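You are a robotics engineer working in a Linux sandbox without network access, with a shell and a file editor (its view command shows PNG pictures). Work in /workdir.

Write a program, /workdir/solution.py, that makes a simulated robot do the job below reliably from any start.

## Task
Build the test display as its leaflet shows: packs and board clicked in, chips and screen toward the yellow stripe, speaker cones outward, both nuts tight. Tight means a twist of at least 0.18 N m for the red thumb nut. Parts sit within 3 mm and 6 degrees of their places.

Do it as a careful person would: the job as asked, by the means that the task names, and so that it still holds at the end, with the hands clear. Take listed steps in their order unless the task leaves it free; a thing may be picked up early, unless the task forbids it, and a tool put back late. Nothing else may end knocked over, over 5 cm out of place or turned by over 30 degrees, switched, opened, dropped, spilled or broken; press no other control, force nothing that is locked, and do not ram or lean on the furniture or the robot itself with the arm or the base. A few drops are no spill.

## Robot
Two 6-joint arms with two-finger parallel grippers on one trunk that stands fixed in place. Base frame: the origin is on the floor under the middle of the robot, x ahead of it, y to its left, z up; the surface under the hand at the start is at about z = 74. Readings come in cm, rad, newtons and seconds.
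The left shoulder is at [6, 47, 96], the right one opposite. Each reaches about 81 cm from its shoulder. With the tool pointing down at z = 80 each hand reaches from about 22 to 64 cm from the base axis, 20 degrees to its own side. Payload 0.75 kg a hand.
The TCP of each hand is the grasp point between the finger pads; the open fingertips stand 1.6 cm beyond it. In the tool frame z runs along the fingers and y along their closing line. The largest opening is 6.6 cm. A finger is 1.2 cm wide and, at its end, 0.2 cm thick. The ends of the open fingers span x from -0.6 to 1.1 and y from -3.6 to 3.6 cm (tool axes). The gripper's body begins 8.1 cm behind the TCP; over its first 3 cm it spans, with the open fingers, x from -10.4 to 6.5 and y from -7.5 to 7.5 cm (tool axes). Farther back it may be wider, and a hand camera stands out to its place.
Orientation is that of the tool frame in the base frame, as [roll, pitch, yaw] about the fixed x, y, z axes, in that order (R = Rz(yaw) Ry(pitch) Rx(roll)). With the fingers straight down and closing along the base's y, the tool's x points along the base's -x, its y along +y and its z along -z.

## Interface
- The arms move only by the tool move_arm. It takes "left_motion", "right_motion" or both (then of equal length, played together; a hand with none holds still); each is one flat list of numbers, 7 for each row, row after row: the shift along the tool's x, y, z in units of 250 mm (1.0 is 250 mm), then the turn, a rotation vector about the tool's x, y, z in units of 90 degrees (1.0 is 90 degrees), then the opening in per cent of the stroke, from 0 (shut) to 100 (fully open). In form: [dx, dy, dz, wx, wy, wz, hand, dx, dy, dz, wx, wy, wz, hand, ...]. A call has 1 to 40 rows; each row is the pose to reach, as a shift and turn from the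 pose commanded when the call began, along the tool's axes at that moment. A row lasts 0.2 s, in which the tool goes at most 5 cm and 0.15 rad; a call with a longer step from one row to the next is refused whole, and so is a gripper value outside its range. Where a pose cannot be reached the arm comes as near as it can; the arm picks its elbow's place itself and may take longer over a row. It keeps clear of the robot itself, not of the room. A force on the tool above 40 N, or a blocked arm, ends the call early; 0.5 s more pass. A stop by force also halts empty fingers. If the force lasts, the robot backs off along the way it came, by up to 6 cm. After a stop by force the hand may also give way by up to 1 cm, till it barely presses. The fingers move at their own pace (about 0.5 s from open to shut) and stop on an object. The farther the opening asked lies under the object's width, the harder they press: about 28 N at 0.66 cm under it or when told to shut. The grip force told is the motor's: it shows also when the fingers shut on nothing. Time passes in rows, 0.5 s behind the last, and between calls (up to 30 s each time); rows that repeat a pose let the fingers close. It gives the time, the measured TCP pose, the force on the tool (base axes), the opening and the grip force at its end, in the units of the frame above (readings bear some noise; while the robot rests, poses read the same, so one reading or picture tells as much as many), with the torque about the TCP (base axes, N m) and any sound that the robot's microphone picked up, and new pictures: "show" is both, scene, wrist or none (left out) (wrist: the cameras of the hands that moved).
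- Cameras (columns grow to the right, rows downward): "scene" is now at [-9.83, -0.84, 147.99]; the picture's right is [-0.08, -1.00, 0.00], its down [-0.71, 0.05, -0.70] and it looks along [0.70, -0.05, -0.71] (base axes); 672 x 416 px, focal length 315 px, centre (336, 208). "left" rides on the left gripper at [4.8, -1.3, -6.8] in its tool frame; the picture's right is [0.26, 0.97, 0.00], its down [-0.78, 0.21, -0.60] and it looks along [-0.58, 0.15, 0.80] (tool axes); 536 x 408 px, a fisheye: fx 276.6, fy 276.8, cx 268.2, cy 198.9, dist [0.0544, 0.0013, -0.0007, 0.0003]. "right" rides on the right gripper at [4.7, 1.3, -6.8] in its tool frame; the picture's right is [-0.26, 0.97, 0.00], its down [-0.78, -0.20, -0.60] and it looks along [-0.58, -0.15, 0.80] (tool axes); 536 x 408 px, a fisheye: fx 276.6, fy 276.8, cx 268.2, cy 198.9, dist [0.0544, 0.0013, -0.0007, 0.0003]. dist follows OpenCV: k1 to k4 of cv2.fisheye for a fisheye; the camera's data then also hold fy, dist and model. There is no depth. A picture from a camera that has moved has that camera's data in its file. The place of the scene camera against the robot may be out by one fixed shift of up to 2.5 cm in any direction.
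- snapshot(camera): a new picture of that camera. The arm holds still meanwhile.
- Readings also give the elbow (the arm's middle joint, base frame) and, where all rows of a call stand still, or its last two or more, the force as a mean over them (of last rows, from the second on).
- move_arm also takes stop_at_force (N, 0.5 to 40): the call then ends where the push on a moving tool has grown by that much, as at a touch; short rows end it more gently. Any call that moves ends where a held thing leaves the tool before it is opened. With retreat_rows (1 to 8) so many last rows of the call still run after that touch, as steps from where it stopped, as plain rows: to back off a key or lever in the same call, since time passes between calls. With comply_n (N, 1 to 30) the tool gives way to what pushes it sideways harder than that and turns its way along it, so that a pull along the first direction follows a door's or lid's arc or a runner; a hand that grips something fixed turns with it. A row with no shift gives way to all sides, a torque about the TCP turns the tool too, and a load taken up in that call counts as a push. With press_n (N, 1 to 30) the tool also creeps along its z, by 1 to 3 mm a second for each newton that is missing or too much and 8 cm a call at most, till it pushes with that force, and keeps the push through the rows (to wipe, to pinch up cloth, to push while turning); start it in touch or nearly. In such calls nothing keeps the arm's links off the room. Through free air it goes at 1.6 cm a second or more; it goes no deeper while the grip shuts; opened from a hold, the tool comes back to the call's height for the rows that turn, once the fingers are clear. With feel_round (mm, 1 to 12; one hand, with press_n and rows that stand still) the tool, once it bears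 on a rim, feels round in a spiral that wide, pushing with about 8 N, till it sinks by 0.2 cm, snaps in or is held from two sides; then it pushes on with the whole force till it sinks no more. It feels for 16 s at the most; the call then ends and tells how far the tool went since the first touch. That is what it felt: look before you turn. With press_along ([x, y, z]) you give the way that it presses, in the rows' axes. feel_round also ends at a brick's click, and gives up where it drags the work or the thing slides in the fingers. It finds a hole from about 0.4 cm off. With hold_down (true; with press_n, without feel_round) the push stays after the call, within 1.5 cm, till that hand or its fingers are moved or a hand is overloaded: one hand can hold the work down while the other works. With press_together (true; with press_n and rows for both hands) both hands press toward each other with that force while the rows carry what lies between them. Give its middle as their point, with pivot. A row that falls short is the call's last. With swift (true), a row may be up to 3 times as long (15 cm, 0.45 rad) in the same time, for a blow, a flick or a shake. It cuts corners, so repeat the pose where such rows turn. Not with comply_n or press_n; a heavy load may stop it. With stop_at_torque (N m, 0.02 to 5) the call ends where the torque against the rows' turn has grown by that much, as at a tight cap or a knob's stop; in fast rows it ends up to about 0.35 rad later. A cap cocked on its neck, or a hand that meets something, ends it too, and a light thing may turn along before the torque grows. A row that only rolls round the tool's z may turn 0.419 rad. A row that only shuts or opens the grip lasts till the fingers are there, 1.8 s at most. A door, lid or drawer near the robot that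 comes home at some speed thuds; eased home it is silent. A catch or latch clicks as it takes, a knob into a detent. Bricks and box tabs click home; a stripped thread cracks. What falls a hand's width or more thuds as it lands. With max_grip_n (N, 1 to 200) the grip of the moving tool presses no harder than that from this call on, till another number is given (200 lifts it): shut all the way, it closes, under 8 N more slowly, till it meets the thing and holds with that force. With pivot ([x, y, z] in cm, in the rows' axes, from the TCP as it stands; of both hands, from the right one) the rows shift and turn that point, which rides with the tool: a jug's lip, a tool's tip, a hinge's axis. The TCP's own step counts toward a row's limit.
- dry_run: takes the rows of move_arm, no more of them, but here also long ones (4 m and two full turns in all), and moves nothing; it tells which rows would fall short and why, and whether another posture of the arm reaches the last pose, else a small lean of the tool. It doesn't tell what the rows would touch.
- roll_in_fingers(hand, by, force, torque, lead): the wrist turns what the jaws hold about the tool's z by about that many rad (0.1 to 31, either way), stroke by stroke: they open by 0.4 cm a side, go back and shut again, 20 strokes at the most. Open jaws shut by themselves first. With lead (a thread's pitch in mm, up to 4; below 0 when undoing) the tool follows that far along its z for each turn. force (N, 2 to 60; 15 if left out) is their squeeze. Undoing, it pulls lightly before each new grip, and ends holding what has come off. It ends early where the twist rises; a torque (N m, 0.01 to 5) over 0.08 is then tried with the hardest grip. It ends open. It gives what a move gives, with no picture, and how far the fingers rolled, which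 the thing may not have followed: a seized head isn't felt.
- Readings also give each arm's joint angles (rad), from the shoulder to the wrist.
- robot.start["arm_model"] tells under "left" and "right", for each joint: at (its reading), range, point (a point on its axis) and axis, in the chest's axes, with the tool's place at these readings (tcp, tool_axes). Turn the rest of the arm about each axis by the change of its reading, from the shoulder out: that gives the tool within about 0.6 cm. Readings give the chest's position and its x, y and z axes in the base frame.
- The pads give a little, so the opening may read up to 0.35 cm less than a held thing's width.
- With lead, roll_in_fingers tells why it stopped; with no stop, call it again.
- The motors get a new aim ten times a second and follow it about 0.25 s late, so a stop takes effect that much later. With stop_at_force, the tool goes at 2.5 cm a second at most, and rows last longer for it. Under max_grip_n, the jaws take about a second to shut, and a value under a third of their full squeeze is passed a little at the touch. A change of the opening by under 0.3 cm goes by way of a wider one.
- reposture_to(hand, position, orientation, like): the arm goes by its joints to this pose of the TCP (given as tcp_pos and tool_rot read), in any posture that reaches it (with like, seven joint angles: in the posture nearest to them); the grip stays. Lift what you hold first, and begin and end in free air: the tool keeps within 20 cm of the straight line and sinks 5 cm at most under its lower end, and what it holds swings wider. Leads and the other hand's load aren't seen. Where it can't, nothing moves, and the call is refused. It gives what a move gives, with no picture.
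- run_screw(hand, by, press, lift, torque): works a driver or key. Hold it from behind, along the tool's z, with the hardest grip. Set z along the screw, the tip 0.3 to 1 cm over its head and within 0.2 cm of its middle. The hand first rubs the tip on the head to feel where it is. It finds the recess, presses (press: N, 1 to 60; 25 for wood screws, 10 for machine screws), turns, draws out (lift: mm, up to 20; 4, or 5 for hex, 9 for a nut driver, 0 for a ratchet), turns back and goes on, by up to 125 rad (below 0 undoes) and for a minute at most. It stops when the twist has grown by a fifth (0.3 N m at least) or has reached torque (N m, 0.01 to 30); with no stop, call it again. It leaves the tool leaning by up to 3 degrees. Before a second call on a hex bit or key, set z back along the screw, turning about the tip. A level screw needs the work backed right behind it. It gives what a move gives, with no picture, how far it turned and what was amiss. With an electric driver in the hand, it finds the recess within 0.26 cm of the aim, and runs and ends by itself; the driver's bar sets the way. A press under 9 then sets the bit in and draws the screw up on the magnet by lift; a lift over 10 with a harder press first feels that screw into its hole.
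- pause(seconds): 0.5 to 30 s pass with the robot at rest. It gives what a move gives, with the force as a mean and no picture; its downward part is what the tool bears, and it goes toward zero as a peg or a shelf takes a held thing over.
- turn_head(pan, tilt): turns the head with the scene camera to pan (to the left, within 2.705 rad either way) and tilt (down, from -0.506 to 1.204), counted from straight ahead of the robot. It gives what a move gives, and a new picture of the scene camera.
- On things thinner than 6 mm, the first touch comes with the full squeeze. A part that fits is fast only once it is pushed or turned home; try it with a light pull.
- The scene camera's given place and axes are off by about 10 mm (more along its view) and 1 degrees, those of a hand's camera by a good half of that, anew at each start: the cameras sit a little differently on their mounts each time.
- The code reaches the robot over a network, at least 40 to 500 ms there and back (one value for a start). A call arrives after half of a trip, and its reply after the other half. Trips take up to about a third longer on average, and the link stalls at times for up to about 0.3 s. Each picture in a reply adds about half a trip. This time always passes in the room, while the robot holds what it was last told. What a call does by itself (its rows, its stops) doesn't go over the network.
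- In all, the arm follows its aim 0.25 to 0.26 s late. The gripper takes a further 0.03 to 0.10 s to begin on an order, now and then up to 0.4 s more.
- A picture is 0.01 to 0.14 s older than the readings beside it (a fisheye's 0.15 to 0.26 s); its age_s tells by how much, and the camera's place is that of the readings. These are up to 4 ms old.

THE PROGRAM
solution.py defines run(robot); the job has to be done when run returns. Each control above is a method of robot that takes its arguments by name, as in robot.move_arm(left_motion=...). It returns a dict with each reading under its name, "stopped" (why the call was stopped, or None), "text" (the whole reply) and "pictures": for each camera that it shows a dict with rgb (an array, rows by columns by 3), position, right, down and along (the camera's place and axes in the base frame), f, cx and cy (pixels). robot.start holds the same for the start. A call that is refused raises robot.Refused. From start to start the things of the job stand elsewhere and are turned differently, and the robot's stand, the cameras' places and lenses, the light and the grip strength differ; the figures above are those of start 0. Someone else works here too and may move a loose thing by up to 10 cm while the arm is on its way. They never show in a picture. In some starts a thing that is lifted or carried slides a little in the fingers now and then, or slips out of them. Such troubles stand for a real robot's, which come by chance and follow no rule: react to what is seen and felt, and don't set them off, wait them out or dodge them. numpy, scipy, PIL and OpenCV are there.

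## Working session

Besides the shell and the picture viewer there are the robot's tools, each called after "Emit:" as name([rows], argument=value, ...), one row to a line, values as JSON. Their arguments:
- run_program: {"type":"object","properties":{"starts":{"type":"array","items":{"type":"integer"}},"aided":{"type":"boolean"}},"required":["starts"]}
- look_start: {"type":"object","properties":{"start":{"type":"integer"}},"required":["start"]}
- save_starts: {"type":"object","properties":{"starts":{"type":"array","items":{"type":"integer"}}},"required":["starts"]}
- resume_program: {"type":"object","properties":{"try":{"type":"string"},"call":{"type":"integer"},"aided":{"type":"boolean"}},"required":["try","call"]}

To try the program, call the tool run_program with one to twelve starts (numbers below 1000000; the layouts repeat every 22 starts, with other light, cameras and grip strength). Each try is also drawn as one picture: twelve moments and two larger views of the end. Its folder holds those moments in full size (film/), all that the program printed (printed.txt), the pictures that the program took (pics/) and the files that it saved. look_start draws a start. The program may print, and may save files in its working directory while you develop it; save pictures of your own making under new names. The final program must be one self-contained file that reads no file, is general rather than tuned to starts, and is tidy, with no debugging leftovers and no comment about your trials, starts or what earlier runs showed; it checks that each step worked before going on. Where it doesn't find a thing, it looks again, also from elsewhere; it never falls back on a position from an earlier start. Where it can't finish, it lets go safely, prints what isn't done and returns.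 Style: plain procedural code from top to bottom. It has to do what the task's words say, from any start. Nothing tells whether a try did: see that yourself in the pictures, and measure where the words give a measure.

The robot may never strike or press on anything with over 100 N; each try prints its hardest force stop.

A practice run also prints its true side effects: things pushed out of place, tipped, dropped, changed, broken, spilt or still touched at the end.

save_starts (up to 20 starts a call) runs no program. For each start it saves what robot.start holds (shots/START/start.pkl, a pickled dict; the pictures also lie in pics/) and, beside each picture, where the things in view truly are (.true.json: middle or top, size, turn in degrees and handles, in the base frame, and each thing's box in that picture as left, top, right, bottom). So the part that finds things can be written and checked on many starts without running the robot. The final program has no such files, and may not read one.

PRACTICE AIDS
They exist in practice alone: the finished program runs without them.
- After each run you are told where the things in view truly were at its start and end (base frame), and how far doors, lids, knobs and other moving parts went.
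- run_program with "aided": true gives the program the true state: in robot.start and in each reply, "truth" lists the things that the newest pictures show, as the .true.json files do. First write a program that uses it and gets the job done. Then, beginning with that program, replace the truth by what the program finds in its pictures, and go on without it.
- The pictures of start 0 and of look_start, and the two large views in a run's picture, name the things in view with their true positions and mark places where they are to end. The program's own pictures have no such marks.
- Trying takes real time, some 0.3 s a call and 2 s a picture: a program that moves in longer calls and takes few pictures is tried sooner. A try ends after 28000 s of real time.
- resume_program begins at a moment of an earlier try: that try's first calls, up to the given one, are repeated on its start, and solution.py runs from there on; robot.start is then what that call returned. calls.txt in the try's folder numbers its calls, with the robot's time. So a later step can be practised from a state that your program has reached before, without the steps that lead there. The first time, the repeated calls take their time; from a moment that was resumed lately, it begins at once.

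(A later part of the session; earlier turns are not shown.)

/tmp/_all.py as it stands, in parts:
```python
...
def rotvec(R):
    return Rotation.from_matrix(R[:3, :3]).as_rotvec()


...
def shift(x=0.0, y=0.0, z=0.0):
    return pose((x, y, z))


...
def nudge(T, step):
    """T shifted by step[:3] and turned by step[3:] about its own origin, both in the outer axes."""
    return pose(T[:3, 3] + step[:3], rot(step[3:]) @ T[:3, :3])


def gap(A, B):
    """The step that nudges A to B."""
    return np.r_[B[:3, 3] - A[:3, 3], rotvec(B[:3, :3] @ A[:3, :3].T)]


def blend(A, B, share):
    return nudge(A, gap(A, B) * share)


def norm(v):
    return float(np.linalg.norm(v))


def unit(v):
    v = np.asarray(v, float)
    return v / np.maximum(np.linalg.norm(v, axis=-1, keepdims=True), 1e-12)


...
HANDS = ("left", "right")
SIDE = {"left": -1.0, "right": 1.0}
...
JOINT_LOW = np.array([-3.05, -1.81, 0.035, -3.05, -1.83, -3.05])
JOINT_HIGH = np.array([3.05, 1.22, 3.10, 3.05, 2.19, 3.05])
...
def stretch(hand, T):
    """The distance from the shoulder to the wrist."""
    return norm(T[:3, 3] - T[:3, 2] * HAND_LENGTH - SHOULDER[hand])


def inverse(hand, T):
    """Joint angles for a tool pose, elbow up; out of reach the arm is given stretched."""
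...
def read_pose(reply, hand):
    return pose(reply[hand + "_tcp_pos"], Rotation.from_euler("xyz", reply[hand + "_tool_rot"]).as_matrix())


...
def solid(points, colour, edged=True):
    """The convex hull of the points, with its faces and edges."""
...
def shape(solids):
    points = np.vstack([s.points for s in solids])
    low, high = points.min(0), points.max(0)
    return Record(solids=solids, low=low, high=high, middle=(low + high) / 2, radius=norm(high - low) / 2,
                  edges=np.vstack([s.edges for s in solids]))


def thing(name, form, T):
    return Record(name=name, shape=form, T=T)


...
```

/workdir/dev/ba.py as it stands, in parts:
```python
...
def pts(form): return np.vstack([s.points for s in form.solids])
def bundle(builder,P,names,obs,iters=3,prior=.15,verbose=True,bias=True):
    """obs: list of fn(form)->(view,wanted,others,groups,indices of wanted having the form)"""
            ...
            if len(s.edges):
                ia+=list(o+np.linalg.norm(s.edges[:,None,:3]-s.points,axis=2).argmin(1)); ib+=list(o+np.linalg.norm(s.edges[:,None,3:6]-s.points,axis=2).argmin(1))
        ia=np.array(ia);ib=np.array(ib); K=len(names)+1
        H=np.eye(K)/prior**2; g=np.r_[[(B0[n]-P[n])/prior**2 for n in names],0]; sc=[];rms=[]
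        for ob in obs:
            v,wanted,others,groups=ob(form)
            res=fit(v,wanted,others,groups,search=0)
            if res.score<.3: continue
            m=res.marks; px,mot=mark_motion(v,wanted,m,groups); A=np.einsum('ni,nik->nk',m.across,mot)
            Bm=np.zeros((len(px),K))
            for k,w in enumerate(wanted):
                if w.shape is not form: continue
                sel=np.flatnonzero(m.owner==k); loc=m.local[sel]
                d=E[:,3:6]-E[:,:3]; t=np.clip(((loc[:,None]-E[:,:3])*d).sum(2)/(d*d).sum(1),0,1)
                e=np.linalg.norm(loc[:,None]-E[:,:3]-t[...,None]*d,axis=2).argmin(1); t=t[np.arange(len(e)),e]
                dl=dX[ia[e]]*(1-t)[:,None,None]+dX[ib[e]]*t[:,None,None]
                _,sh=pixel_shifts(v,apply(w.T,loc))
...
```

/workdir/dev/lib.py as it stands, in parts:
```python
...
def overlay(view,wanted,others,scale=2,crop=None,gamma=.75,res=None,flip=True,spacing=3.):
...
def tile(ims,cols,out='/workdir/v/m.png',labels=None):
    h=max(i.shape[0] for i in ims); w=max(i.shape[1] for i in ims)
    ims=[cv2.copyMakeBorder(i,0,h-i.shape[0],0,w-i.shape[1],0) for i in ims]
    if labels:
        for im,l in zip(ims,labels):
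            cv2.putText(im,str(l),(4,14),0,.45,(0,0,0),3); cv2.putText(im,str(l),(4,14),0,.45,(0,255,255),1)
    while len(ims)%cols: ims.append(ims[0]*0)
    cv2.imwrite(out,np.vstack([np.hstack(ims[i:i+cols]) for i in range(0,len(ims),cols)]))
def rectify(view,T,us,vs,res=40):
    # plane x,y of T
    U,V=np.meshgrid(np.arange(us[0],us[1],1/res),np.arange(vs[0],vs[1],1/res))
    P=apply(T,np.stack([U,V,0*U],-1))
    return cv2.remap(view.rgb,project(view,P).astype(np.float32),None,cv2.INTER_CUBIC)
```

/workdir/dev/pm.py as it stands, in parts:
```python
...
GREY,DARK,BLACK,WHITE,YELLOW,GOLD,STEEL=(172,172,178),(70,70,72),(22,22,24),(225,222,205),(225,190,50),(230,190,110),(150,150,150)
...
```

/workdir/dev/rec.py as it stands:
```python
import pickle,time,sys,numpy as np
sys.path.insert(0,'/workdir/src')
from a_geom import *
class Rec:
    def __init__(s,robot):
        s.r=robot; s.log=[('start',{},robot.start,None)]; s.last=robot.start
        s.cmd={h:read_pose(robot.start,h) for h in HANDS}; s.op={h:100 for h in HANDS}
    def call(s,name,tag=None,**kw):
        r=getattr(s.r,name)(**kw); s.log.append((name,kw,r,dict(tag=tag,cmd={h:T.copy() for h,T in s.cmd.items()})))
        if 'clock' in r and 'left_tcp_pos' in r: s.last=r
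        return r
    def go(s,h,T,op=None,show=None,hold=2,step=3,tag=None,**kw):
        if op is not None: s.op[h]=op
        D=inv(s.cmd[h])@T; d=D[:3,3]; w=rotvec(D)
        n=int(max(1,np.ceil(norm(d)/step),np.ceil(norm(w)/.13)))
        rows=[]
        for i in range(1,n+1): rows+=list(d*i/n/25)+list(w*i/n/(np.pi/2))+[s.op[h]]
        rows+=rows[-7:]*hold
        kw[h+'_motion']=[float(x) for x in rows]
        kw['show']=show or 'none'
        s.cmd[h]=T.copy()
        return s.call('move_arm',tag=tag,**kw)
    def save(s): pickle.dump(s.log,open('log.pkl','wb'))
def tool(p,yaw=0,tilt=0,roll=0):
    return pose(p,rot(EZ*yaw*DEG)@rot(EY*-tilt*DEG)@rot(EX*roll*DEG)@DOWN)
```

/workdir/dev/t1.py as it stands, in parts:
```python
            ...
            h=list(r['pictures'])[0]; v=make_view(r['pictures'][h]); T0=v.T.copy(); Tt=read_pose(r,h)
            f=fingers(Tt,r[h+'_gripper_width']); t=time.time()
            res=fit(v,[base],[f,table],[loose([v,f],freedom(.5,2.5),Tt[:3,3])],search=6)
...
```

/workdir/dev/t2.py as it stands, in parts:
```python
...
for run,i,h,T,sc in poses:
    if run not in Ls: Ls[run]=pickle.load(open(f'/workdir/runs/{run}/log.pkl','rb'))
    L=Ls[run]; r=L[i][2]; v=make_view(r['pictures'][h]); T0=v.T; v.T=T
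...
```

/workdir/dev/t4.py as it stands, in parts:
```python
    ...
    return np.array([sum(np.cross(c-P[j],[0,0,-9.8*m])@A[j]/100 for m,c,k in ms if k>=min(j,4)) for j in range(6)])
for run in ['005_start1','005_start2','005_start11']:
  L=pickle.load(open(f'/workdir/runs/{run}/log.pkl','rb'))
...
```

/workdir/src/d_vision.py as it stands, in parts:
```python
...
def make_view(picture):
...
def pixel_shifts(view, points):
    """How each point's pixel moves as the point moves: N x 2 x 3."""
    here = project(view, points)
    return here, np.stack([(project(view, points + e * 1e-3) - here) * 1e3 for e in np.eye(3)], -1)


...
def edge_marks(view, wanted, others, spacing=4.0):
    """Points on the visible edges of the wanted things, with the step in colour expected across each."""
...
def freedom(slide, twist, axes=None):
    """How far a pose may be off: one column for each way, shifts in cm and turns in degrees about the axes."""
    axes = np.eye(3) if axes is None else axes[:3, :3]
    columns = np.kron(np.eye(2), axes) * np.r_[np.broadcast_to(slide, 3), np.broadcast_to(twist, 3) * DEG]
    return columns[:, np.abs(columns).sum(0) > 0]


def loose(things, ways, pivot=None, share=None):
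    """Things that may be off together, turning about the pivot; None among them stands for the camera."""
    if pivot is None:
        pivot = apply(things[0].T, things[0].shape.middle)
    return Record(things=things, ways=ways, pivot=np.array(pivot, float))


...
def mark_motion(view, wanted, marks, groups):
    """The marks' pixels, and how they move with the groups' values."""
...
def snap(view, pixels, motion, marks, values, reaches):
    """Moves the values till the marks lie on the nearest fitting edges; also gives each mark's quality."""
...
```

```bash
cd /workdir
cat > solution.py <<'EOF'
import sys; sys.path.insert(0,'/workdir/dev')
from rec import *
def run(robot):
    R=Rec(robot); t=time.time()
    tr={}
    for x in robot.start['truth']: tr.setdefault(x['name'],[]).append(np.array(x['centre']))
    b=tr['display base'][0]; rng=np.random.default_rng(int(b[1]*10+1000+b[0]))
    park={'left':tool([28,38,105],-20),'right':tool([28,-38,105],20)}
    for h in HANDS: R.go(h,park[h])
    R.call('turn_head',pan=float(np.arctan2(b[1],b[0]+10)),tilt=0.95)
    def look(h,c,zr,tag,yaws,tilts=(-25,35)):
        for _ in range(3000):
            yaw=rng.choice(yaws)*SIDE[h]+rng.normal()*8; tilt=rng.uniform(*tilts)
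            T=tool([0,0,0],yaw,tilt,rng.normal()*6)
            lk=T[:3,:3]@unit([-.42,-.1*SIDE[h],.9]); cam=T[:3,:3]@np.array([4.8,SIDE[h]*1.3,-6.8])
            z=rng.uniform(*zr)
            if lk[2]>-.55: continue
            T[:3,3]=np.array(c)-lk*(z+cam[2]-c[2])/-lk[2]-cam
            if stretch(h,T)>59.5 or np.any(inverse(h,T)>JOINT_HIGH-.1) or np.any(inverse(h,T)<JOINT_LOW+.1) or abs(inverse(h,T)[3])>1.4 or T[0,3]>57: continue
            if abs(inverse(h,T)[5]-inverse(h,R.cmd[h])[5])>2.6: continue
            if norm(gap(R.cmd[h],T)[:3])>8 and min(T[2,3],R.cmd[h][2,3])<89: R.go(h,shift(z=4)@blend(R.cmd[h],T,.3),hold=0)
            r=R.go(h,T,show='wrist',tag=tag,hold=3)
            if norm(gap(read_pose(r,h),T)[:3])>2.5: print('short',r['text']); R.call('reposture_to',hand=h,position=list(T[:3,3]),orientation=list(Rotation.from_matrix(T[:3,:3]).as_euler('xyz')))
            return
    for h in HANDS:
        for op in (50,15,100): R.go(h,park[h],op=op,show='wrist',hold=5,tag='open')
        for y in (0,45,90,135,60,0,-40): look(h,[b[0],b[1],76],(90,96),'base',[y])
        names=['screen panel','driver board','speaker plate','back wall','display lid'] if h=='left' else ['display lid','slotted post','battery pack','red thumb nut']
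        for n in names:
            cs=tr.get(n,[])
            if n=='slotted post': cs=cs[::3]
            for c in cs:
                for y in ([0,70,130] if len(cs)==1 else [0,100]): look(h,c,(86.5,89) if 'lid' not in n else (90,92),n,[y])
        R.go(h,shift(z=6)@R.cmd[h]); R.go(h,blend(R.cmd[h],park[h],.5)); R.go(h,park[h])
    # gripper seen from outside
    R.go('left',tool([30,28,104],-90,50))
    for yaw in (0,45,90,135,180):
        R.go('right',tool([36,0,100],yaw),op=50 if yaw%90 else 100,hold=4); R.call('snapshot',tag='gripper',camera='left')
    print(time.time()-t,t)
    R.save()
EOF
```

```text
(no output)
```

Emit:
run_program(starts=[3,12,14,17,18], aided=true)

```text
start 3: the program ran to its end; ended at 223 s after 82 calls; force stops 0; side effects: none; picture: runs/006_start3/film.png
truly, at the start (base frame, cm): screen panel middle [34.9, 13.1, 78.6], turned -89.0 degrees; back wall middle [55.9, 13.4, 78.6], turned -89.0 degrees; display lid middle [53.0, -9.6, 76.7], turned -96.0 degrees; slotted post middle [50.6, -25.7, 78.8], turned -89.0 degrees; slotted post middle [50.8, -32.7, 78.8], turned -89.0 degrees; slotted post middle [56.1, -25.6, 78.8], turned -89.0 degrees; slotted post middle [56.3, -32.6, 78.8], turned -89.0 degrees; speaker plate middle [49.2, 17.4, 78.6], turned -89.0 degrees; speaker plate middle [49.3, 9.2, 78.6], turned -89.0 degrees; driver board middle [41.6, 13.2, 77.9], turned -89.0 degrees; battery pack middle [36.5, -22.7, 75.6], turned 96.0 degrees; red thumb nut middle [36.1, -26.1, 75.3], turned 91.0 degrees; battery pack middle [43.3, -33.0, 77.9], turned -89.0 degrees; red thumb nut middle [36.3, -33.1, 75.3], turned 91.0 degrees; display base middle [40.5, -9.5, 79.8], turned -90.0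 degrees; post board middle [45.7, -29.3, 75.2], turned -89.0 degrees
truly, at the end (base frame, cm): screen panel middle [34.9, 13.1, 78.6], turned -89.0 degrees; back wall middle [55.9, 13.4, 78.6], turned -89.0 degrees; display lid middle [53.0, -9.6, 76.7], turned -96.0 degrees; slotted post middle [50.6, -25.7, 78.8], turned -89.0 degrees; slotted post middle [50.8, -32.7, 78.8], turned -89.0 degrees; slotted post middle [56.1, -25.6, 78.8], turned -89.0 degrees; slotted post middle [56.3, -32.6, 78.8], turned -89.0 degrees; speaker plate middle [49.2, 17.4, 78.6], turned -89.0 degrees; speaker plate middle [49.3, 9.2, 78.6], turned -89.0 degrees; driver board middle [41.6, 13.2, 77.9], turned -89.0 degrees; battery pack middle [36.5, -22.7, 75.6], turned 96.0 degrees; red thumb nut middle [36.1, -26.1, 75.3], turned 91.0 degrees; battery pack middle [43.3, -33.0, 77.9], turned -89.0 degrees; red thumb nut middle [36.3, -33.1, 75.3], turned 91.0 degrees; hood nut middle [43.5, 44.2, 88.9], turned -90.0 degrees; display base middle [40.5, -9.5, 79.8], turned -90.0 degrees
272.3696711063385 1798041766.5648584

start 12: the program ran to its end; ended at 231 s after 86 calls; force stops 0; side effects: none; picture: runs/006_start12/film.png
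truly, at the start (base frame, cm): screen panel middle [29.7, 23.9, 78.6], turned -90.0 degrees; back wall middle [50.7, 23.8, 78.6], turned -90.0 degrees; display lid middle [51.1, 4.9, 76.7], turned -91.0 degrees; slotted post middle [46.3, -16.3, 78.8], turned -95.0 degrees; slotted post middle [45.7, -23.3, 78.8], turned -95.0 degrees; slotted post middle [51.8, -16.8, 78.8], turned -95.0 degrees; slotted post middle [51.2, -23.8, 78.8], turned -95.0 degrees; speaker plate middle [44.0, 27.9, 78.6], turned -90.0 degrees; speaker plate middle [44.0, 19.7, 78.6], turned -90.0 degrees; driver board middle [36.4, 23.8, 77.9], turned -90.0 degrees; battery pack middle [38.8, -15.6, 77.9], turned -95.0 degrees; red thumb nut middle [31.9, -15.1, 75.3], turned 85.0 degrees; battery pack middle [31.5, -19.1, 75.6], turned 92.0 degrees; red thumb nut middle [29.4, -26.0, 75.1], turned 50.0 degrees; display base middle [35.5, 0.5, 79.8], turned -90.0 degrees; panel rack middle [40.2, 23.8, 74.8], turned -90.0 degrees
truly, at the end (base frame, cm): screen panel middle [29.7, 23.9, 78.6], turned -90.0 degrees; back wall middle [50.7, 23.8, 78.6], turned -90.0 degrees; display lid middle [51.1, 4.9, 76.7], turned -91.0 degrees; slotted post middle [46.3, -16.3, 78.8], turned -95.0 degrees; slotted post middle [45.7, -23.3, 78.8], turned -95.0 degrees; slotted post middle [51.8, -16.8, 78.8], turned -95.0 degrees; slotted post middle [51.2, -23.8, 78.8], turned -95.0 degrees; speaker plate middle [44.0, 27.9, 78.6], turned -90.0 degrees; speaker plate middle [44.0, 19.7, 78.6], turned -90.0 degrees; driver board middle [36.4, 23.8, 77.9], turned -90.0 degrees; battery pack middle [38.8, -15.6, 77.9], turned -95.0 degrees; red thumb nut middle [31.9, -15.1, 75.3], turned 85.0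 degrees; battery pack middle [31.5, -19.1, 75.6], turned 92.0 degrees; red thumb nut middle [29.4, -26.0, 75.1], turned 50.0 degrees; display base middle [35.5, 0.5, 79.8], turned -90.0 degrees; clean filter middle [31.0, 39.7, 77.1], turned 90.0 degrees
282.59551310539246 1798041738.8937216

start 14: the program ran to its end; ended at 253 s after 79 calls; force stops 0; side effects: none; picture: runs/006_start14/film.png
truly, at the start (base frame, cm): screen panel middle [31.3, 25.5, 78.6], turned -93.0 degrees; back wall middle [52.3, 24.4, 78.6], turned -93.0 degrees; display lid middle [50.9, 3.4, 76.7], turned -95.0 degrees; slotted post middle [47.6, -11.9, 78.8], turned -92.0 degrees; slotted post middle [47.7, -19.0, 78.9], turned -94.0 degrees; slotted post middle [53.1, -12.1, 78.8], turned -92.0 degrees; slotted post middle [52.9, -19.1, 78.8], turned -92.0 degrees; speaker plate middle [45.8, 28.8, 78.6], turned -93.0 degrees; speaker plate middle [45.4, 20.6, 78.6], turned -93.0 degrees; driver board middle [38.0, 25.1, 77.9], turned -93.0 degrees; battery pack middle [40.2, -11.6, 77.9], turned -92.0 degrees; red thumb nut middle [32.6, -13.5, 75.3], turned 103.0 degrees; battery pack middle [43.8, -17.9, 77.7], turned 79.0 degrees; red thumb nut middle [32.9, -18.4, 75.3], turned 88.0 degrees; display base middle [35.5, 5.5, 79.8], turned -90.0 degrees; panel rack middle [41.8, 24.9, 74.8], turned -93.0 degrees
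truly, at the end (base frame, cm): screen panel middle [31.3, 25.5, 78.6], turned -93.0 degrees; back wall middle [52.3, 24.4, 78.6], turned -93.0 degrees; display lid middle [50.9, 3.4, 76.7], turned -95.0 degrees; slotted post middle [47.6, -11.9, 78.8], turned -92.0 degrees; slotted post middle [47.7, -19.0, 78.9], turned -94.0 degrees; slotted post middle [53.1, -12.1, 78.8], turned -92.0 degrees; slotted post middle [52.9, -19.1, 78.8], turned -92.0 degrees; speaker plate middle [45.8, 28.8, 78.6], turned -93.0 degrees; speaker plate middle [45.4, 20.6, 78.6], turned -93.0 degrees; driver board middle [38.0, 25.1, 77.9], turned -93.0 degrees; battery pack middle [40.2, -11.6, 77.9], turned -92.0 degrees; red thumb nut middle [32.6, -13.5, 75.3], turned 103.0 degrees; battery pack middle [43.8, -17.9, 77.7], turned 79.0 degrees; red thumb nut middle [32.9, -18.4, 75.3], turned 88.0 degrees; display base middle [35.5, 5.5, 79.8], turned -90.0 degrees; lid rest middle [50.9, 3.4, 74.7], turned -95.0 degrees
299.9917824268341 1798041739.007501

start 17: the program ran to its end; ended at 222 s after 83 calls; force stops 0; side effects: none; picture: runs/006_start17/film.png
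truly, at the start (base frame, cm): screen panel middle [30.7, 10.6, 78.6], turned -93.0 degrees; back wall middle [51.7, 9.6, 78.6], turned -93.0 degrees; display lid middle [51.7, -9.2, 76.7], turned -94.0 degrees; slotted post middle [54.7, -25.0, 78.9], turned -94.0 degrees; slotted post middle [54.2, -32.1, 78.9], turned -90.0 degrees; slotted post middle [59.9, -25.5, 78.8], turned -94.0 degrees; slotted post middle [59.5, -32.5, 78.8], turned -94.0 degrees; speaker plate middle [45.2, 14.0, 78.6], turned -93.0 degrees; speaker plate middle [44.9, 5.8, 78.6], turned -93.0 degrees; driver board middle [37.4, 10.3, 77.9], turned -93.0 degrees; battery pack middle [50.8, -25.7, 77.8], turned -76.0 degrees; red thumb nut middle [39.9, -24.2, 75.3], turned 86.0 degrees; battery pack middle [50.1, -33.6, 77.5], turned 90.0 degrees; red thumb nut middle [40.4, -28.8, 75.3], turned -173.0 degrees; post board middle [49.2, -28.3, 75.2], turned -94.0 degrees; display base middle [40.5, -9.5, 79.8], turned -90.0 degrees
truly, at the end (base frame, cm): screen panel middle [30.7, 10.6, 78.6], turned -93.0 degrees; back wall middle [51.7, 9.6, 78.6], turned -93.0 degrees; display lid middle [51.7, -9.2, 76.7], turned -94.0 degrees; slotted post middle [54.7, -25.0, 78.9], turned -94.0 degrees; slotted post middle [54.2, -32.1, 78.9], turned -90.0 degrees; slotted post middle [59.9, -25.5, 78.8], turned -94.0 degrees; slotted post middle [59.5, -32.5, 78.8], turned -94.0 degrees; speaker plate middle [45.2, 14.0, 78.6], turned -93.0 degrees; speaker plate middle [44.9, 5.8, 78.6], turned -93.0 degrees; driver board middle [37.4, 10.3, 77.9], turned -93.0 degrees; battery pack middle [50.8, -25.7, 77.8], turned -76.0 degrees; red thumb nut middle [39.9, -24.2, 75.3], turned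 86.0 degrees; battery pack middle [50.1, -33.6, 77.5], turned 90.0 degrees; red thumb nut middle [40.4, -28.8, 75.3], turned -173.0 degrees; hood nut middle [43.5, 44.2, 88.9], turned -90.0 degrees; display base middle [40.5, -9.5, 79.8], turned -90.0 degrees
280.47261452674866 1798041737.1556106

start 18: the program ran to its end; ended at 224 s after 86 calls; force stops 0; side effects: none; picture: runs/006_start18/film.png
truly, at the start (base frame, cm): screen panel middle [29.1, 5.4, 78.6], turned -89.0 degrees; back wall middle [50.1, 5.9, 78.6], turned -89.0 degrees; display lid middle [47.1, -15.2, 76.7], turned -93.0 degrees; slotted post middle [42.4, -30.0, 78.8], turned -95.0 degrees; slotted post middle [41.8, -37.0, 78.8], turned -95.0 degrees; slotted post middle [47.9, -30.5, 78.8], turned -95.0 degrees; slotted post middle [47.3, -37.4, 78.8], turned -95.0 degrees; speaker plate middle [43.4, 9.9, 78.6], turned -89.0 degrees; speaker plate middle [43.6, 1.7, 78.6], turned -89.0 degrees; driver board middle [35.9, 5.6, 77.9], turned -89.0 degrees; battery pack middle [30.0, -32.9, 76.4], turned -46.0 degrees; red thumb nut middle [28.0, -28.7, 75.3], turned 85.0 degrees; battery pack middle [31.5, -36.9, 77.9], turned -99.0 degrees; red thumb nut middle [27.2, -35.8, 75.4], turned 85.0 degrees; display base middle [35.5, -14.5, 79.8], turned -90.0 degrees; panel rack middle [39.6, 5.7, 74.8], turned -89.0 degrees
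truly, at the end (base frame, cm): screen panel middle [29.1, 5.4, 78.6], turned -89.0 degrees; back wall middle [50.1, 5.9, 78.6], turned -89.0 degrees; display lid middle [47.1, -15.2, 76.7], turned -93.0 degrees; slotted post middle [42.4, -30.0, 78.8], turned -95.0 degrees; slotted post middle [41.8, -37.0, 78.8], turned -95.0 degrees; slotted post middle [47.9, -30.5, 78.8], turned -95.0 degrees; slotted post middle [47.3, -37.4, 78.8], turned -95.0 degrees; speaker plate middle [43.4, 9.9, 78.6], turned -89.0 degrees; speaker plate middle [43.6, 1.7, 78.6], turned -89.0 degrees; driver board middle [35.9, 5.6, 77.9], turned -89.0 degrees; battery pack middle [30.0, -32.9, 76.4], turned -46.0 degrees; red thumb nut middle [28.0, -28.7, 75.3], turned 85.0 degrees; battery pack middle [31.5, -36.9, 77.9], turned -99.0 degrees; red thumb nut middle [27.2, -35.8, 75.4], turned 85.0 degrees; hood nut middle [38.5, 39.2, 88.9], turned -90.0 degrees; filter hood middle [38.5, 39.2, 84.0], turned 90.0 degrees
280.92200231552124 1798041738.1585019
```

```bash
cd /workdir
cd dev; cat > t5.py <<'EOF'
from lib import *
ims=[];labs=[]
for s in (14,17,18,12,3):
    L=pickle.load(open(f'/workdir/runs/006_start{s}/log.pkl','rb'))
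    for i,(name,kw,r,m) in enumerate(L):
        if m and m['tag'] in('battery pack',) or m and s==12 and m['tag']=='red thumb nut':
            im=r['pictures']['right']['rgb'][::-1,::-1,::-1]
            ims.append(cv2.resize(im[110:400,100:440],None,fx=.95,fy=.95,interpolation=cv2.INTER_CUBIC)); labs.append((s,i))
tile(ims,6,labels=labs)
L=pickle.load(open(f'/workdir/runs/006_start12/log.pkl','rb'))
ims=[(255*(r['pictures']['left']['rgb'][::-1,::-1,::-1]/255)**.6).astype(np.uint8) for n,kw,r,m in L if m and m['tag']=='gripper']
tile(ims,3,'/workdir/v/a.png')
EOF
python3 t5.py
```

```text
(no output)
```

View /workdir/v/m.png

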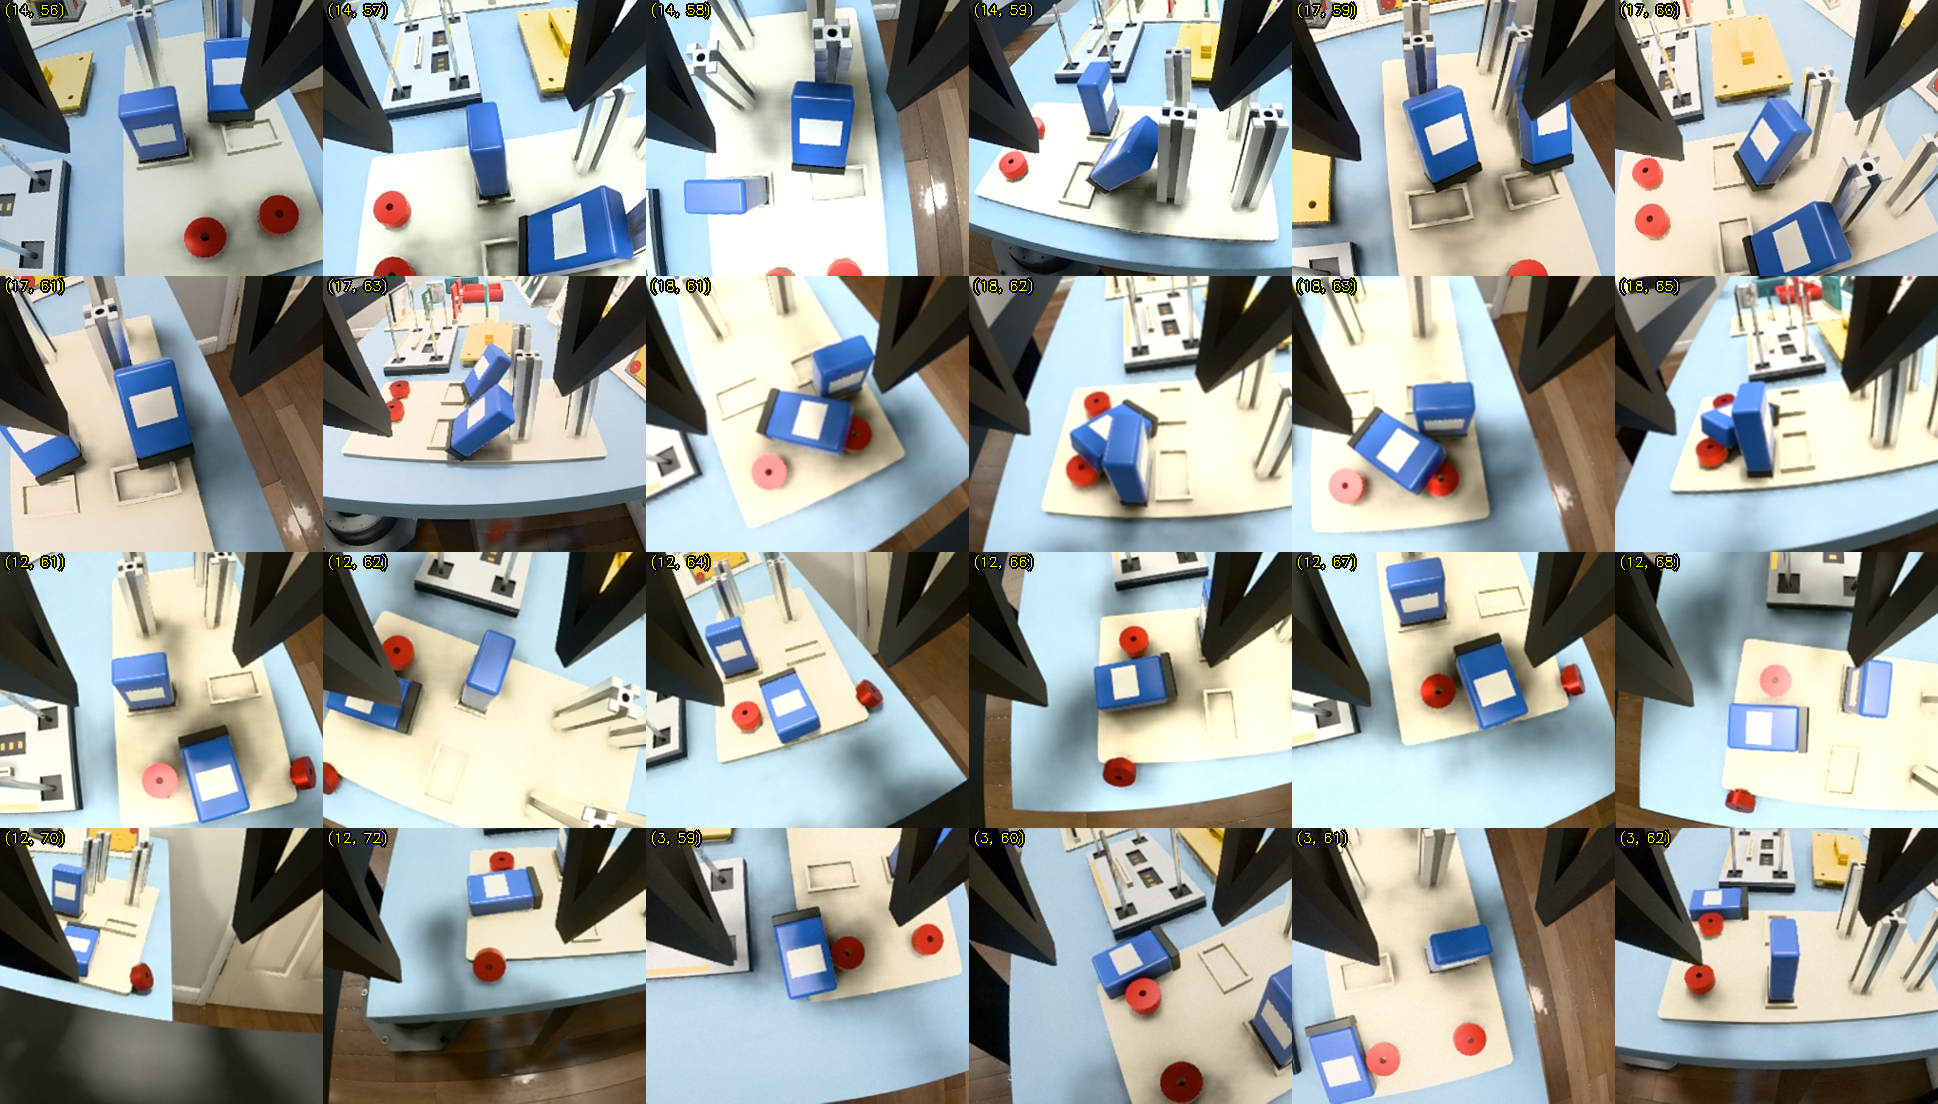

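View /workdir/v/a.png

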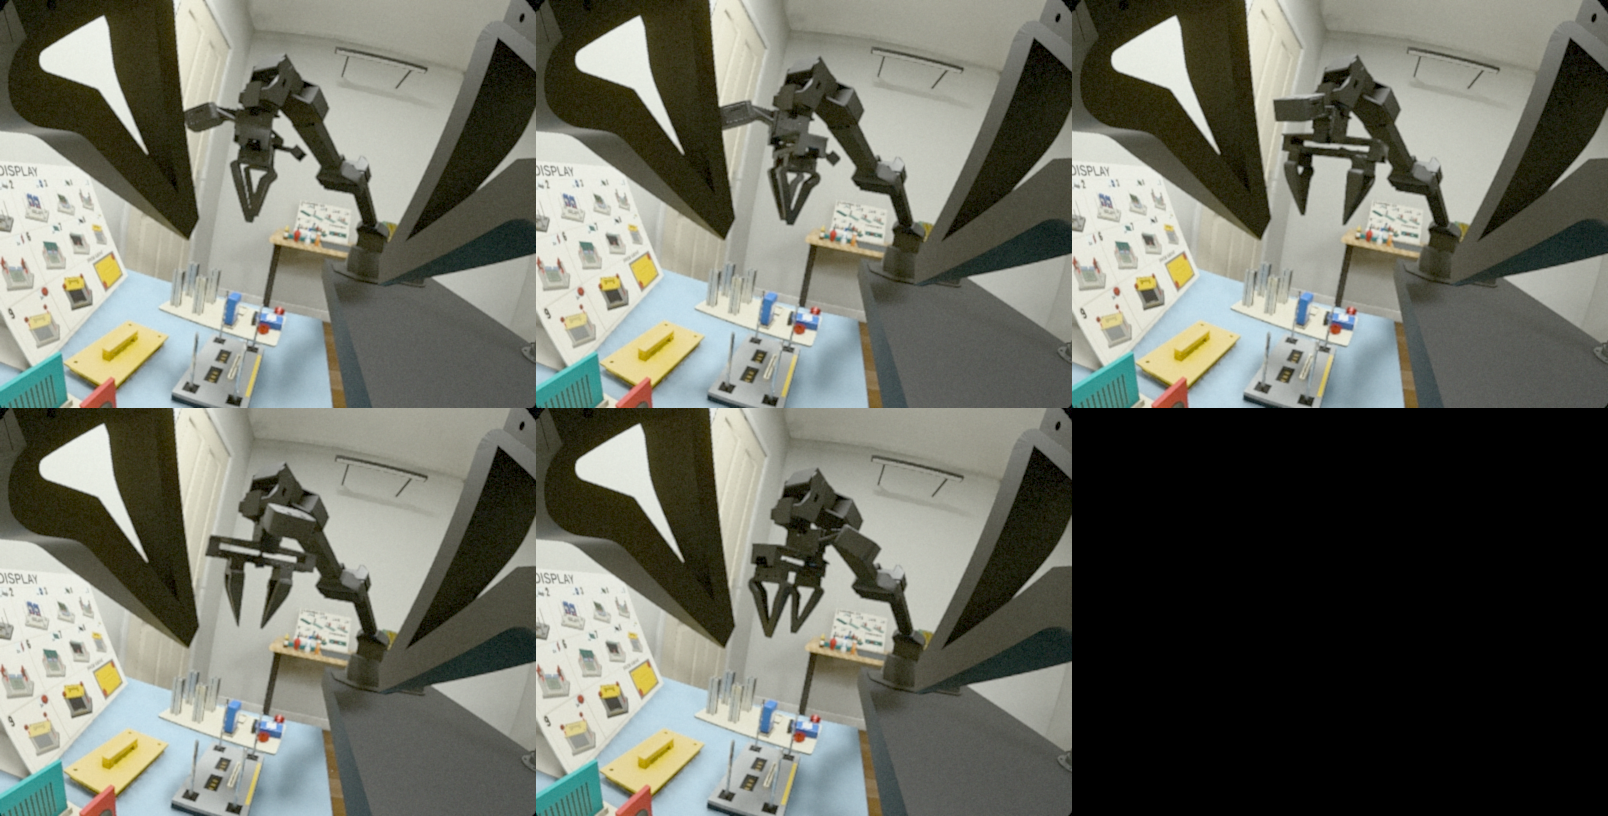

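```bash
cd /workdir/dev; cat > t6.py <<'EOF'
from ba import *
FP=dict(x0=-.6,x1=.6,t=.2,xa=-1.6,xb=3.3,ta=2.0,tb=2.0,xao=-1.6,xbo=3.3,y=0.)
def fpts(p): 
    p=Record(**p); return np.array([(p.x0,p.y,1.6),(p.x1,p.y,1.6),(p.x0,p.t,1.6),(p.x1,p.t,1.6),(p.xa,p.y,-4),(p.xb,p.y,-4),(p.xao,p.ta,-4),(p.xbo,p.tb,-4)])
def fshape(p,w,zcut=-2.2):
    X=fpts(p); k=(1.6-zcut)/5.6; X[4:]=X[:4]+(X[4:]-X[:4])*k
    out=[]
    for s in(-1,1):
        so=solid((X+[0,w/2,0])*[1,s,1],BLACK); e=so.edges; so.edges=e[(np.maximum(e[:,2],e[:,5])>0)]; out.append(so)
    return shape(out)
room=thing('room',shape([box((-50,50),(-50,50),(30,31),(170,170,170),False),box((-31,-30),(-50,50),(-50,50),(170,170,170),False)]),np.eye(4))
G={}
for run in ['005_start1','005_start2','005_start11','006_start3','006_start12','006_start14','006_start17','006_start18']:
    L=pickle.load(open(f'/workdir/runs/{run}/log.pkl','rb'))
    for h in HANDS:
        it=[r for n,kw,r,m in L if m and m['tag']=='open' and h in r['pictures']]+[r for n,kw,r,m in L if m and m['tag']=='base' and h in r['pictures']][:2]
        G[run,h]=[(make_view(r['pictures'][h]),r[h+'_gripper_width']) for r in it]
        C=np.mean([inv(read_pose(r,h))@make_view(r['pictures'][h]).T for r in it],0)
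        for v,w in G[run,h]: v.C=C; 
    del L
for h in HANDS: 
    C=np.mean([g[0][0].C for k,g in G.items() if k[1]==h],0); print(h,np.round(C[:3,3],3),np.round(rotvec(C),4))
print([w for v,w in G['005_start1','left']])
M={}
for k,g in G.items():
    v,w=g[-1]; v.T=v.C.copy(); f=thing('f',fshape(FP,w),np.eye(4))
    res=fit(v,[f],[room],[loose([v],freedom(.4,.6),v.T[:3,3])],search=6); M[k]=v.T
names=['t','xa','xb','ta','tb','xao','xbo','y']; P=dict(FP)
for it in range(7):
    K=len(names); H=np.eye(K)/.5**2; gg=np.zeros(K); sc=[]; loc={}
    for k,g in G.items():
        As=[];Bs=[];rs=[];ws=[]
        for v,w in g:
            v.T=M[k]; f=thing('f',fshape(P,w),np.eye(4)); gr=[loose([v],freedom(.3,.5),v.T[:3,3])]
            m=edge_marks(v,[f],[room],3.); keep=m.sure
            px,mot=mark_motion(v,[f],m,gr); val,q,_,miss=snap(v,px,mot,m,np.zeros(6),(4,3,2,2) if it<4 else (1.5,1))
            A=np.einsum('ni,nik->nk',m.across,mot); r=miss+A@val
            X=pts(f.shape); E=f.shape.edges; ia=np.linalg.norm(E[:,None,:3]-X,axis=2).argmin(1); ib=np.linalg.norm(E[:,None,3:6]-X,axis=2).argmin(1)
            dX=np.stack([(pts(fshape({**P,n:P[n]+1e-3},w))-X)*1e3 for n in names],-1)
            d=E[:,3:6]-E[:,:3]; t=np.clip(((m.local[:,None]-E[:,:3])*d).sum(2)/(d*d).sum(1),0,1)
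            e=np.linalg.norm(m.local[:,None]-E[:,:3]-t[...,None]*d,axis=2).argmin(1); t=t[np.arange(len(e)),e]
            B=np.einsum('ni,nij,njp->np',m.across,pixel_shifts(v,m.local)[1],dX[ia[e]]*(1-t)[:,None,None]+dX[ib[e]]*t[:,None,None])
            As.append(A);Bs.append(B);rs.append(r);ws.append(keep*np.exp(-.5*(miss/(4 if it<4 else 1.5))**2)); sc.append(q[keep].mean())
        A,B,r,w=map(np.concatenate,(As,Bs,rs,ws)); pr=gap(M[k],g[0][0].C)/np.r_[[.3]*3,[.5*DEG]*3]
        Haa=A.T@(A*w[:,None])+np.eye(6)*20; Hab=A.T@(B*w[:,None]); ga=A.T@(w*r)+pr*20; S=np.linalg.solve(Haa,Hab)
        H+=B.T@(B*w[:,None])-Hab.T@S; gg+=B.T@(w*r)-S.T@ga; loc[k]=(np.linalg.solve(Haa,ga),S)
    x=np.linalg.solve(H,gg)
    for n,d in zip(names,x): P[n]+=d
    for k,(a,S) in loc.items(): M[k]=nudge(M[k],(a-S@x)*np.r_[[.3]*3,[.5*DEG]*3])
    print('%.3f'%np.mean(sc),{n:round(float(P[n]),3) for n in names})
for k in G: e=gap(G[k][0][0].C,M[k]); print(k,e[:3]*10,e[3:]/DEG)
ims=[]
for k,i in [(('005_start1','left'),0),(('005_start1','left'),3),(('005_start1','left'),5),(('006_start17','right'),2),(('006_start17','right'),0),(('006_start17','right'),1)]:
    v,w=G[k][i]; v.T=M[k]; ims.append(overlay(v,[thing('f',fshape(P,w,-4),np.eye(4))],[room],1.1,gamma=.6))
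tile(ims,3)
EOF
python3 t6.py
```

```text
left [ 4.76 -1.24 -6.7 ] [-0.54 -0.42  1.26]
right [ 4.8   1.27 -6.67] [-0.45 -0.58  1.76]
[6.6, 4.99, 3.3, 1.69, 0.6, 0.0, 6.58, 6.58]Traceback (most recent call last):
  File "/workdir/dev/t6.py", line 36, in <module>
    px,mot=mark_motion(v,[f],m,gr); val,q,_,miss=snap(v,px,mot,m,np.zeros(6),(4,3,2,2) if it<4 else (1.5,1))
                                                 ~~~~^^^^^^^^^^^^^^^^^^^^^^^^^^^^^^^^^^^^^^^^^^^^^^^^^^^^^^^
  File "/tmp/_all.py", line 431, in snap
    light = sum(pixel_values(view.light, line + k * along[:, None]) for k in (-1.2, 0, 1.2)) / 3
            ~~~^^^^^^^^^^^^^^^^^^^^^^^^^^^^^^^^^^^^^^^^^^^^^^^^^^^^^^^^^^^^^^^^^^^^^^^^^^^^^
  File "/tmp/_all.py", line 431, in <genexpr>
    light = sum(pixel_values(view.light, line + k * along[:, None]) for k in (-1.2, 0, 1.2)) / 3
                ~~~~~~~~~~~~^^^^^^^^^^^^^^^^^^^^^^^^^^^^^^^^^^^^^^^
  File "/tmp/_all.py", line 284, in pixel_values
    values = cv2.remap(image, flat, None, cv2.INTER_LINEAR, borderMode=cv2.BORDER_REPLICATE)
cv2.error: OpenCV(4.12.0) /io/opencv/modules/imgproc/src/imgwarp.cpp:1703: error: (-215:Assertion failed) !_map1.empty() in function 'remap'
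```

View /workdir/v/m.png

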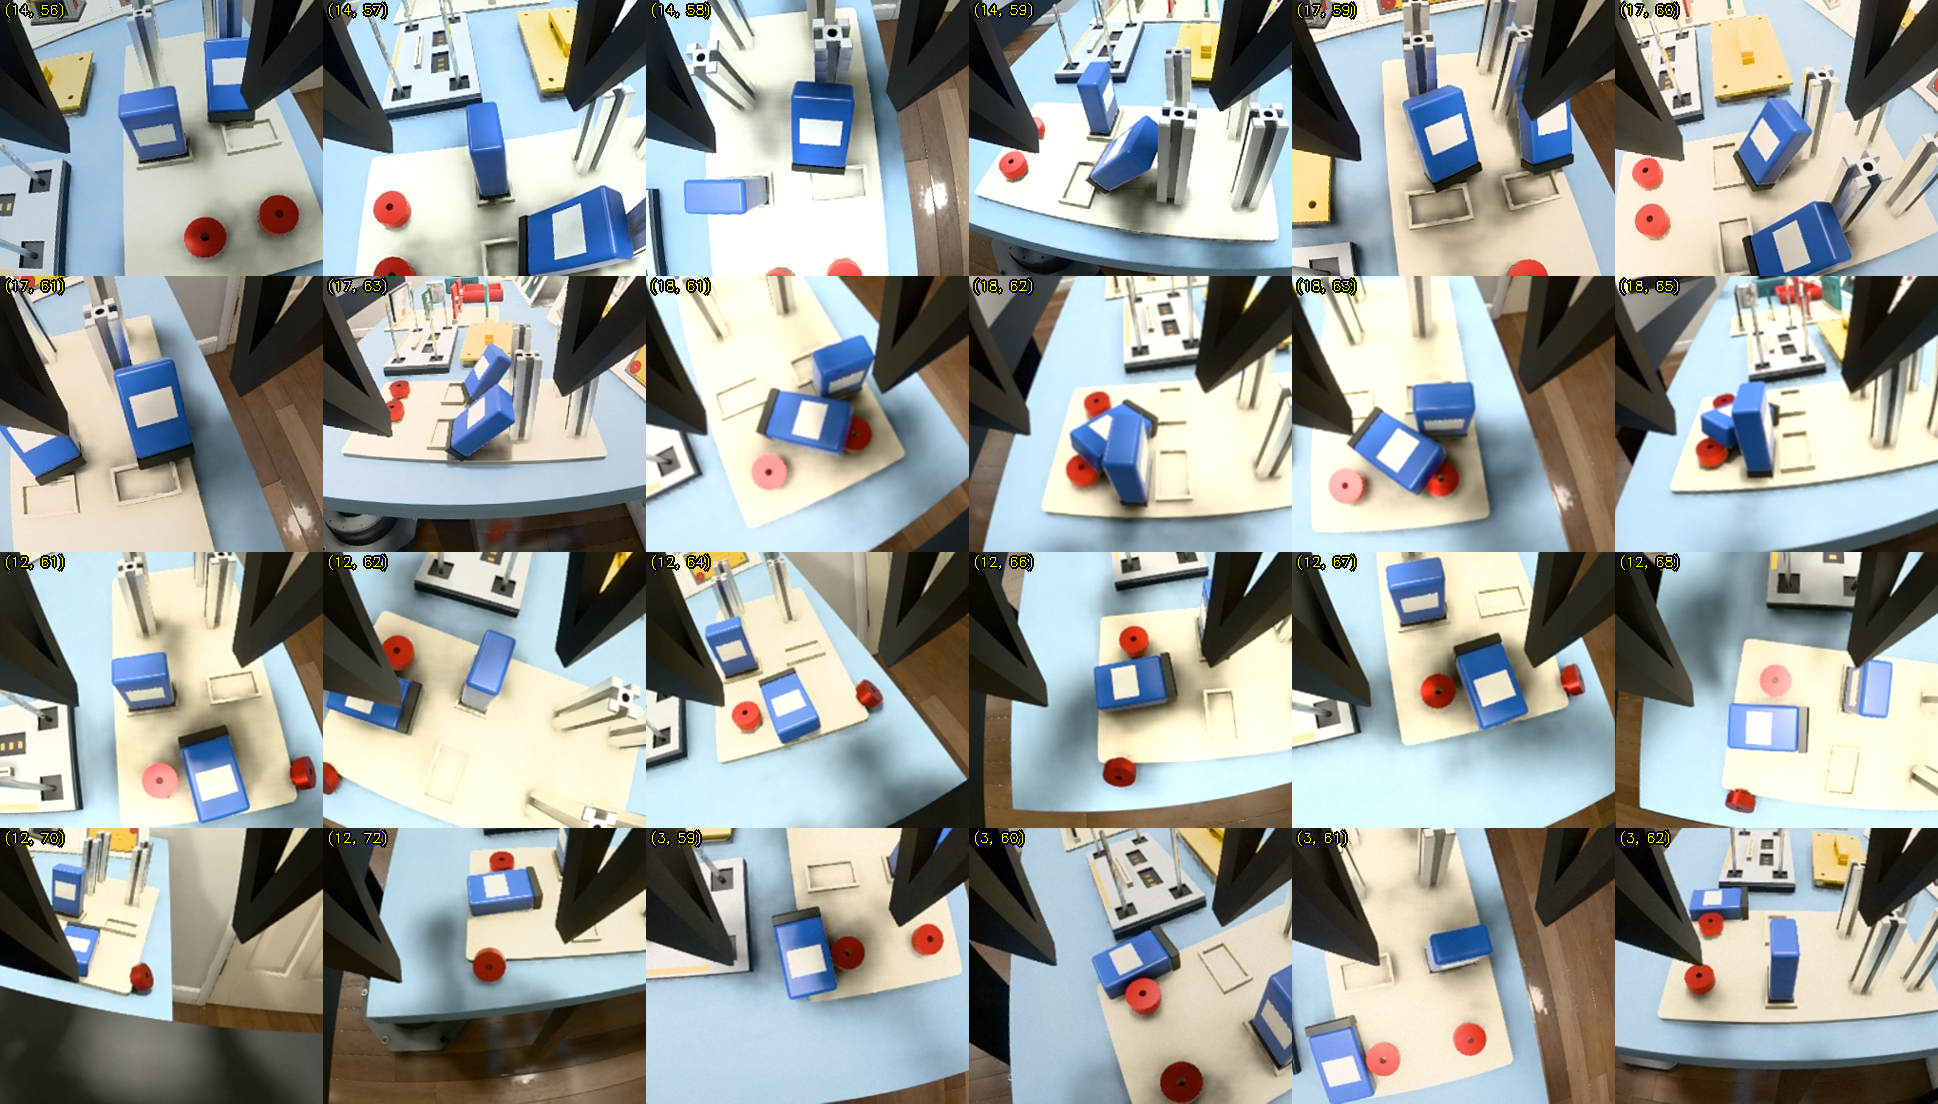

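```bash
cd /workdir/dev; python3 - <<'EOF'
s=open('t6.py').read()
s=s.replace("keep=m.sure\n","keep=m.sure\n            if len(keep)<5: print('none',k,w); continue\n")
s=s.replace("for it in range(7):","for it in range(int(sys.argv[1])):")
s=s.replace("for k in G: e=","for k in list(G)[:int(sys.argv[2])]: e=")
open('t6.py','w').write(s)
EOF
python3 t6.py 0 4 | tail -n +4
```

```text
('005_start1', 'left') [-5.11  2.48 -4.21] [1.01 0.32 0.42]
('005_start1', 'right') [-3.52 -1.87 -1.7 ] [-1.3   0.39  0.14]
('005_start2', 'left') [-2.96  5.14  3.67] [ 1.17  0.44 -0.04]
('005_start2', 'right') [-4.01 -1.37 -4.42] [-1.31  0.05  0.2 ]
```

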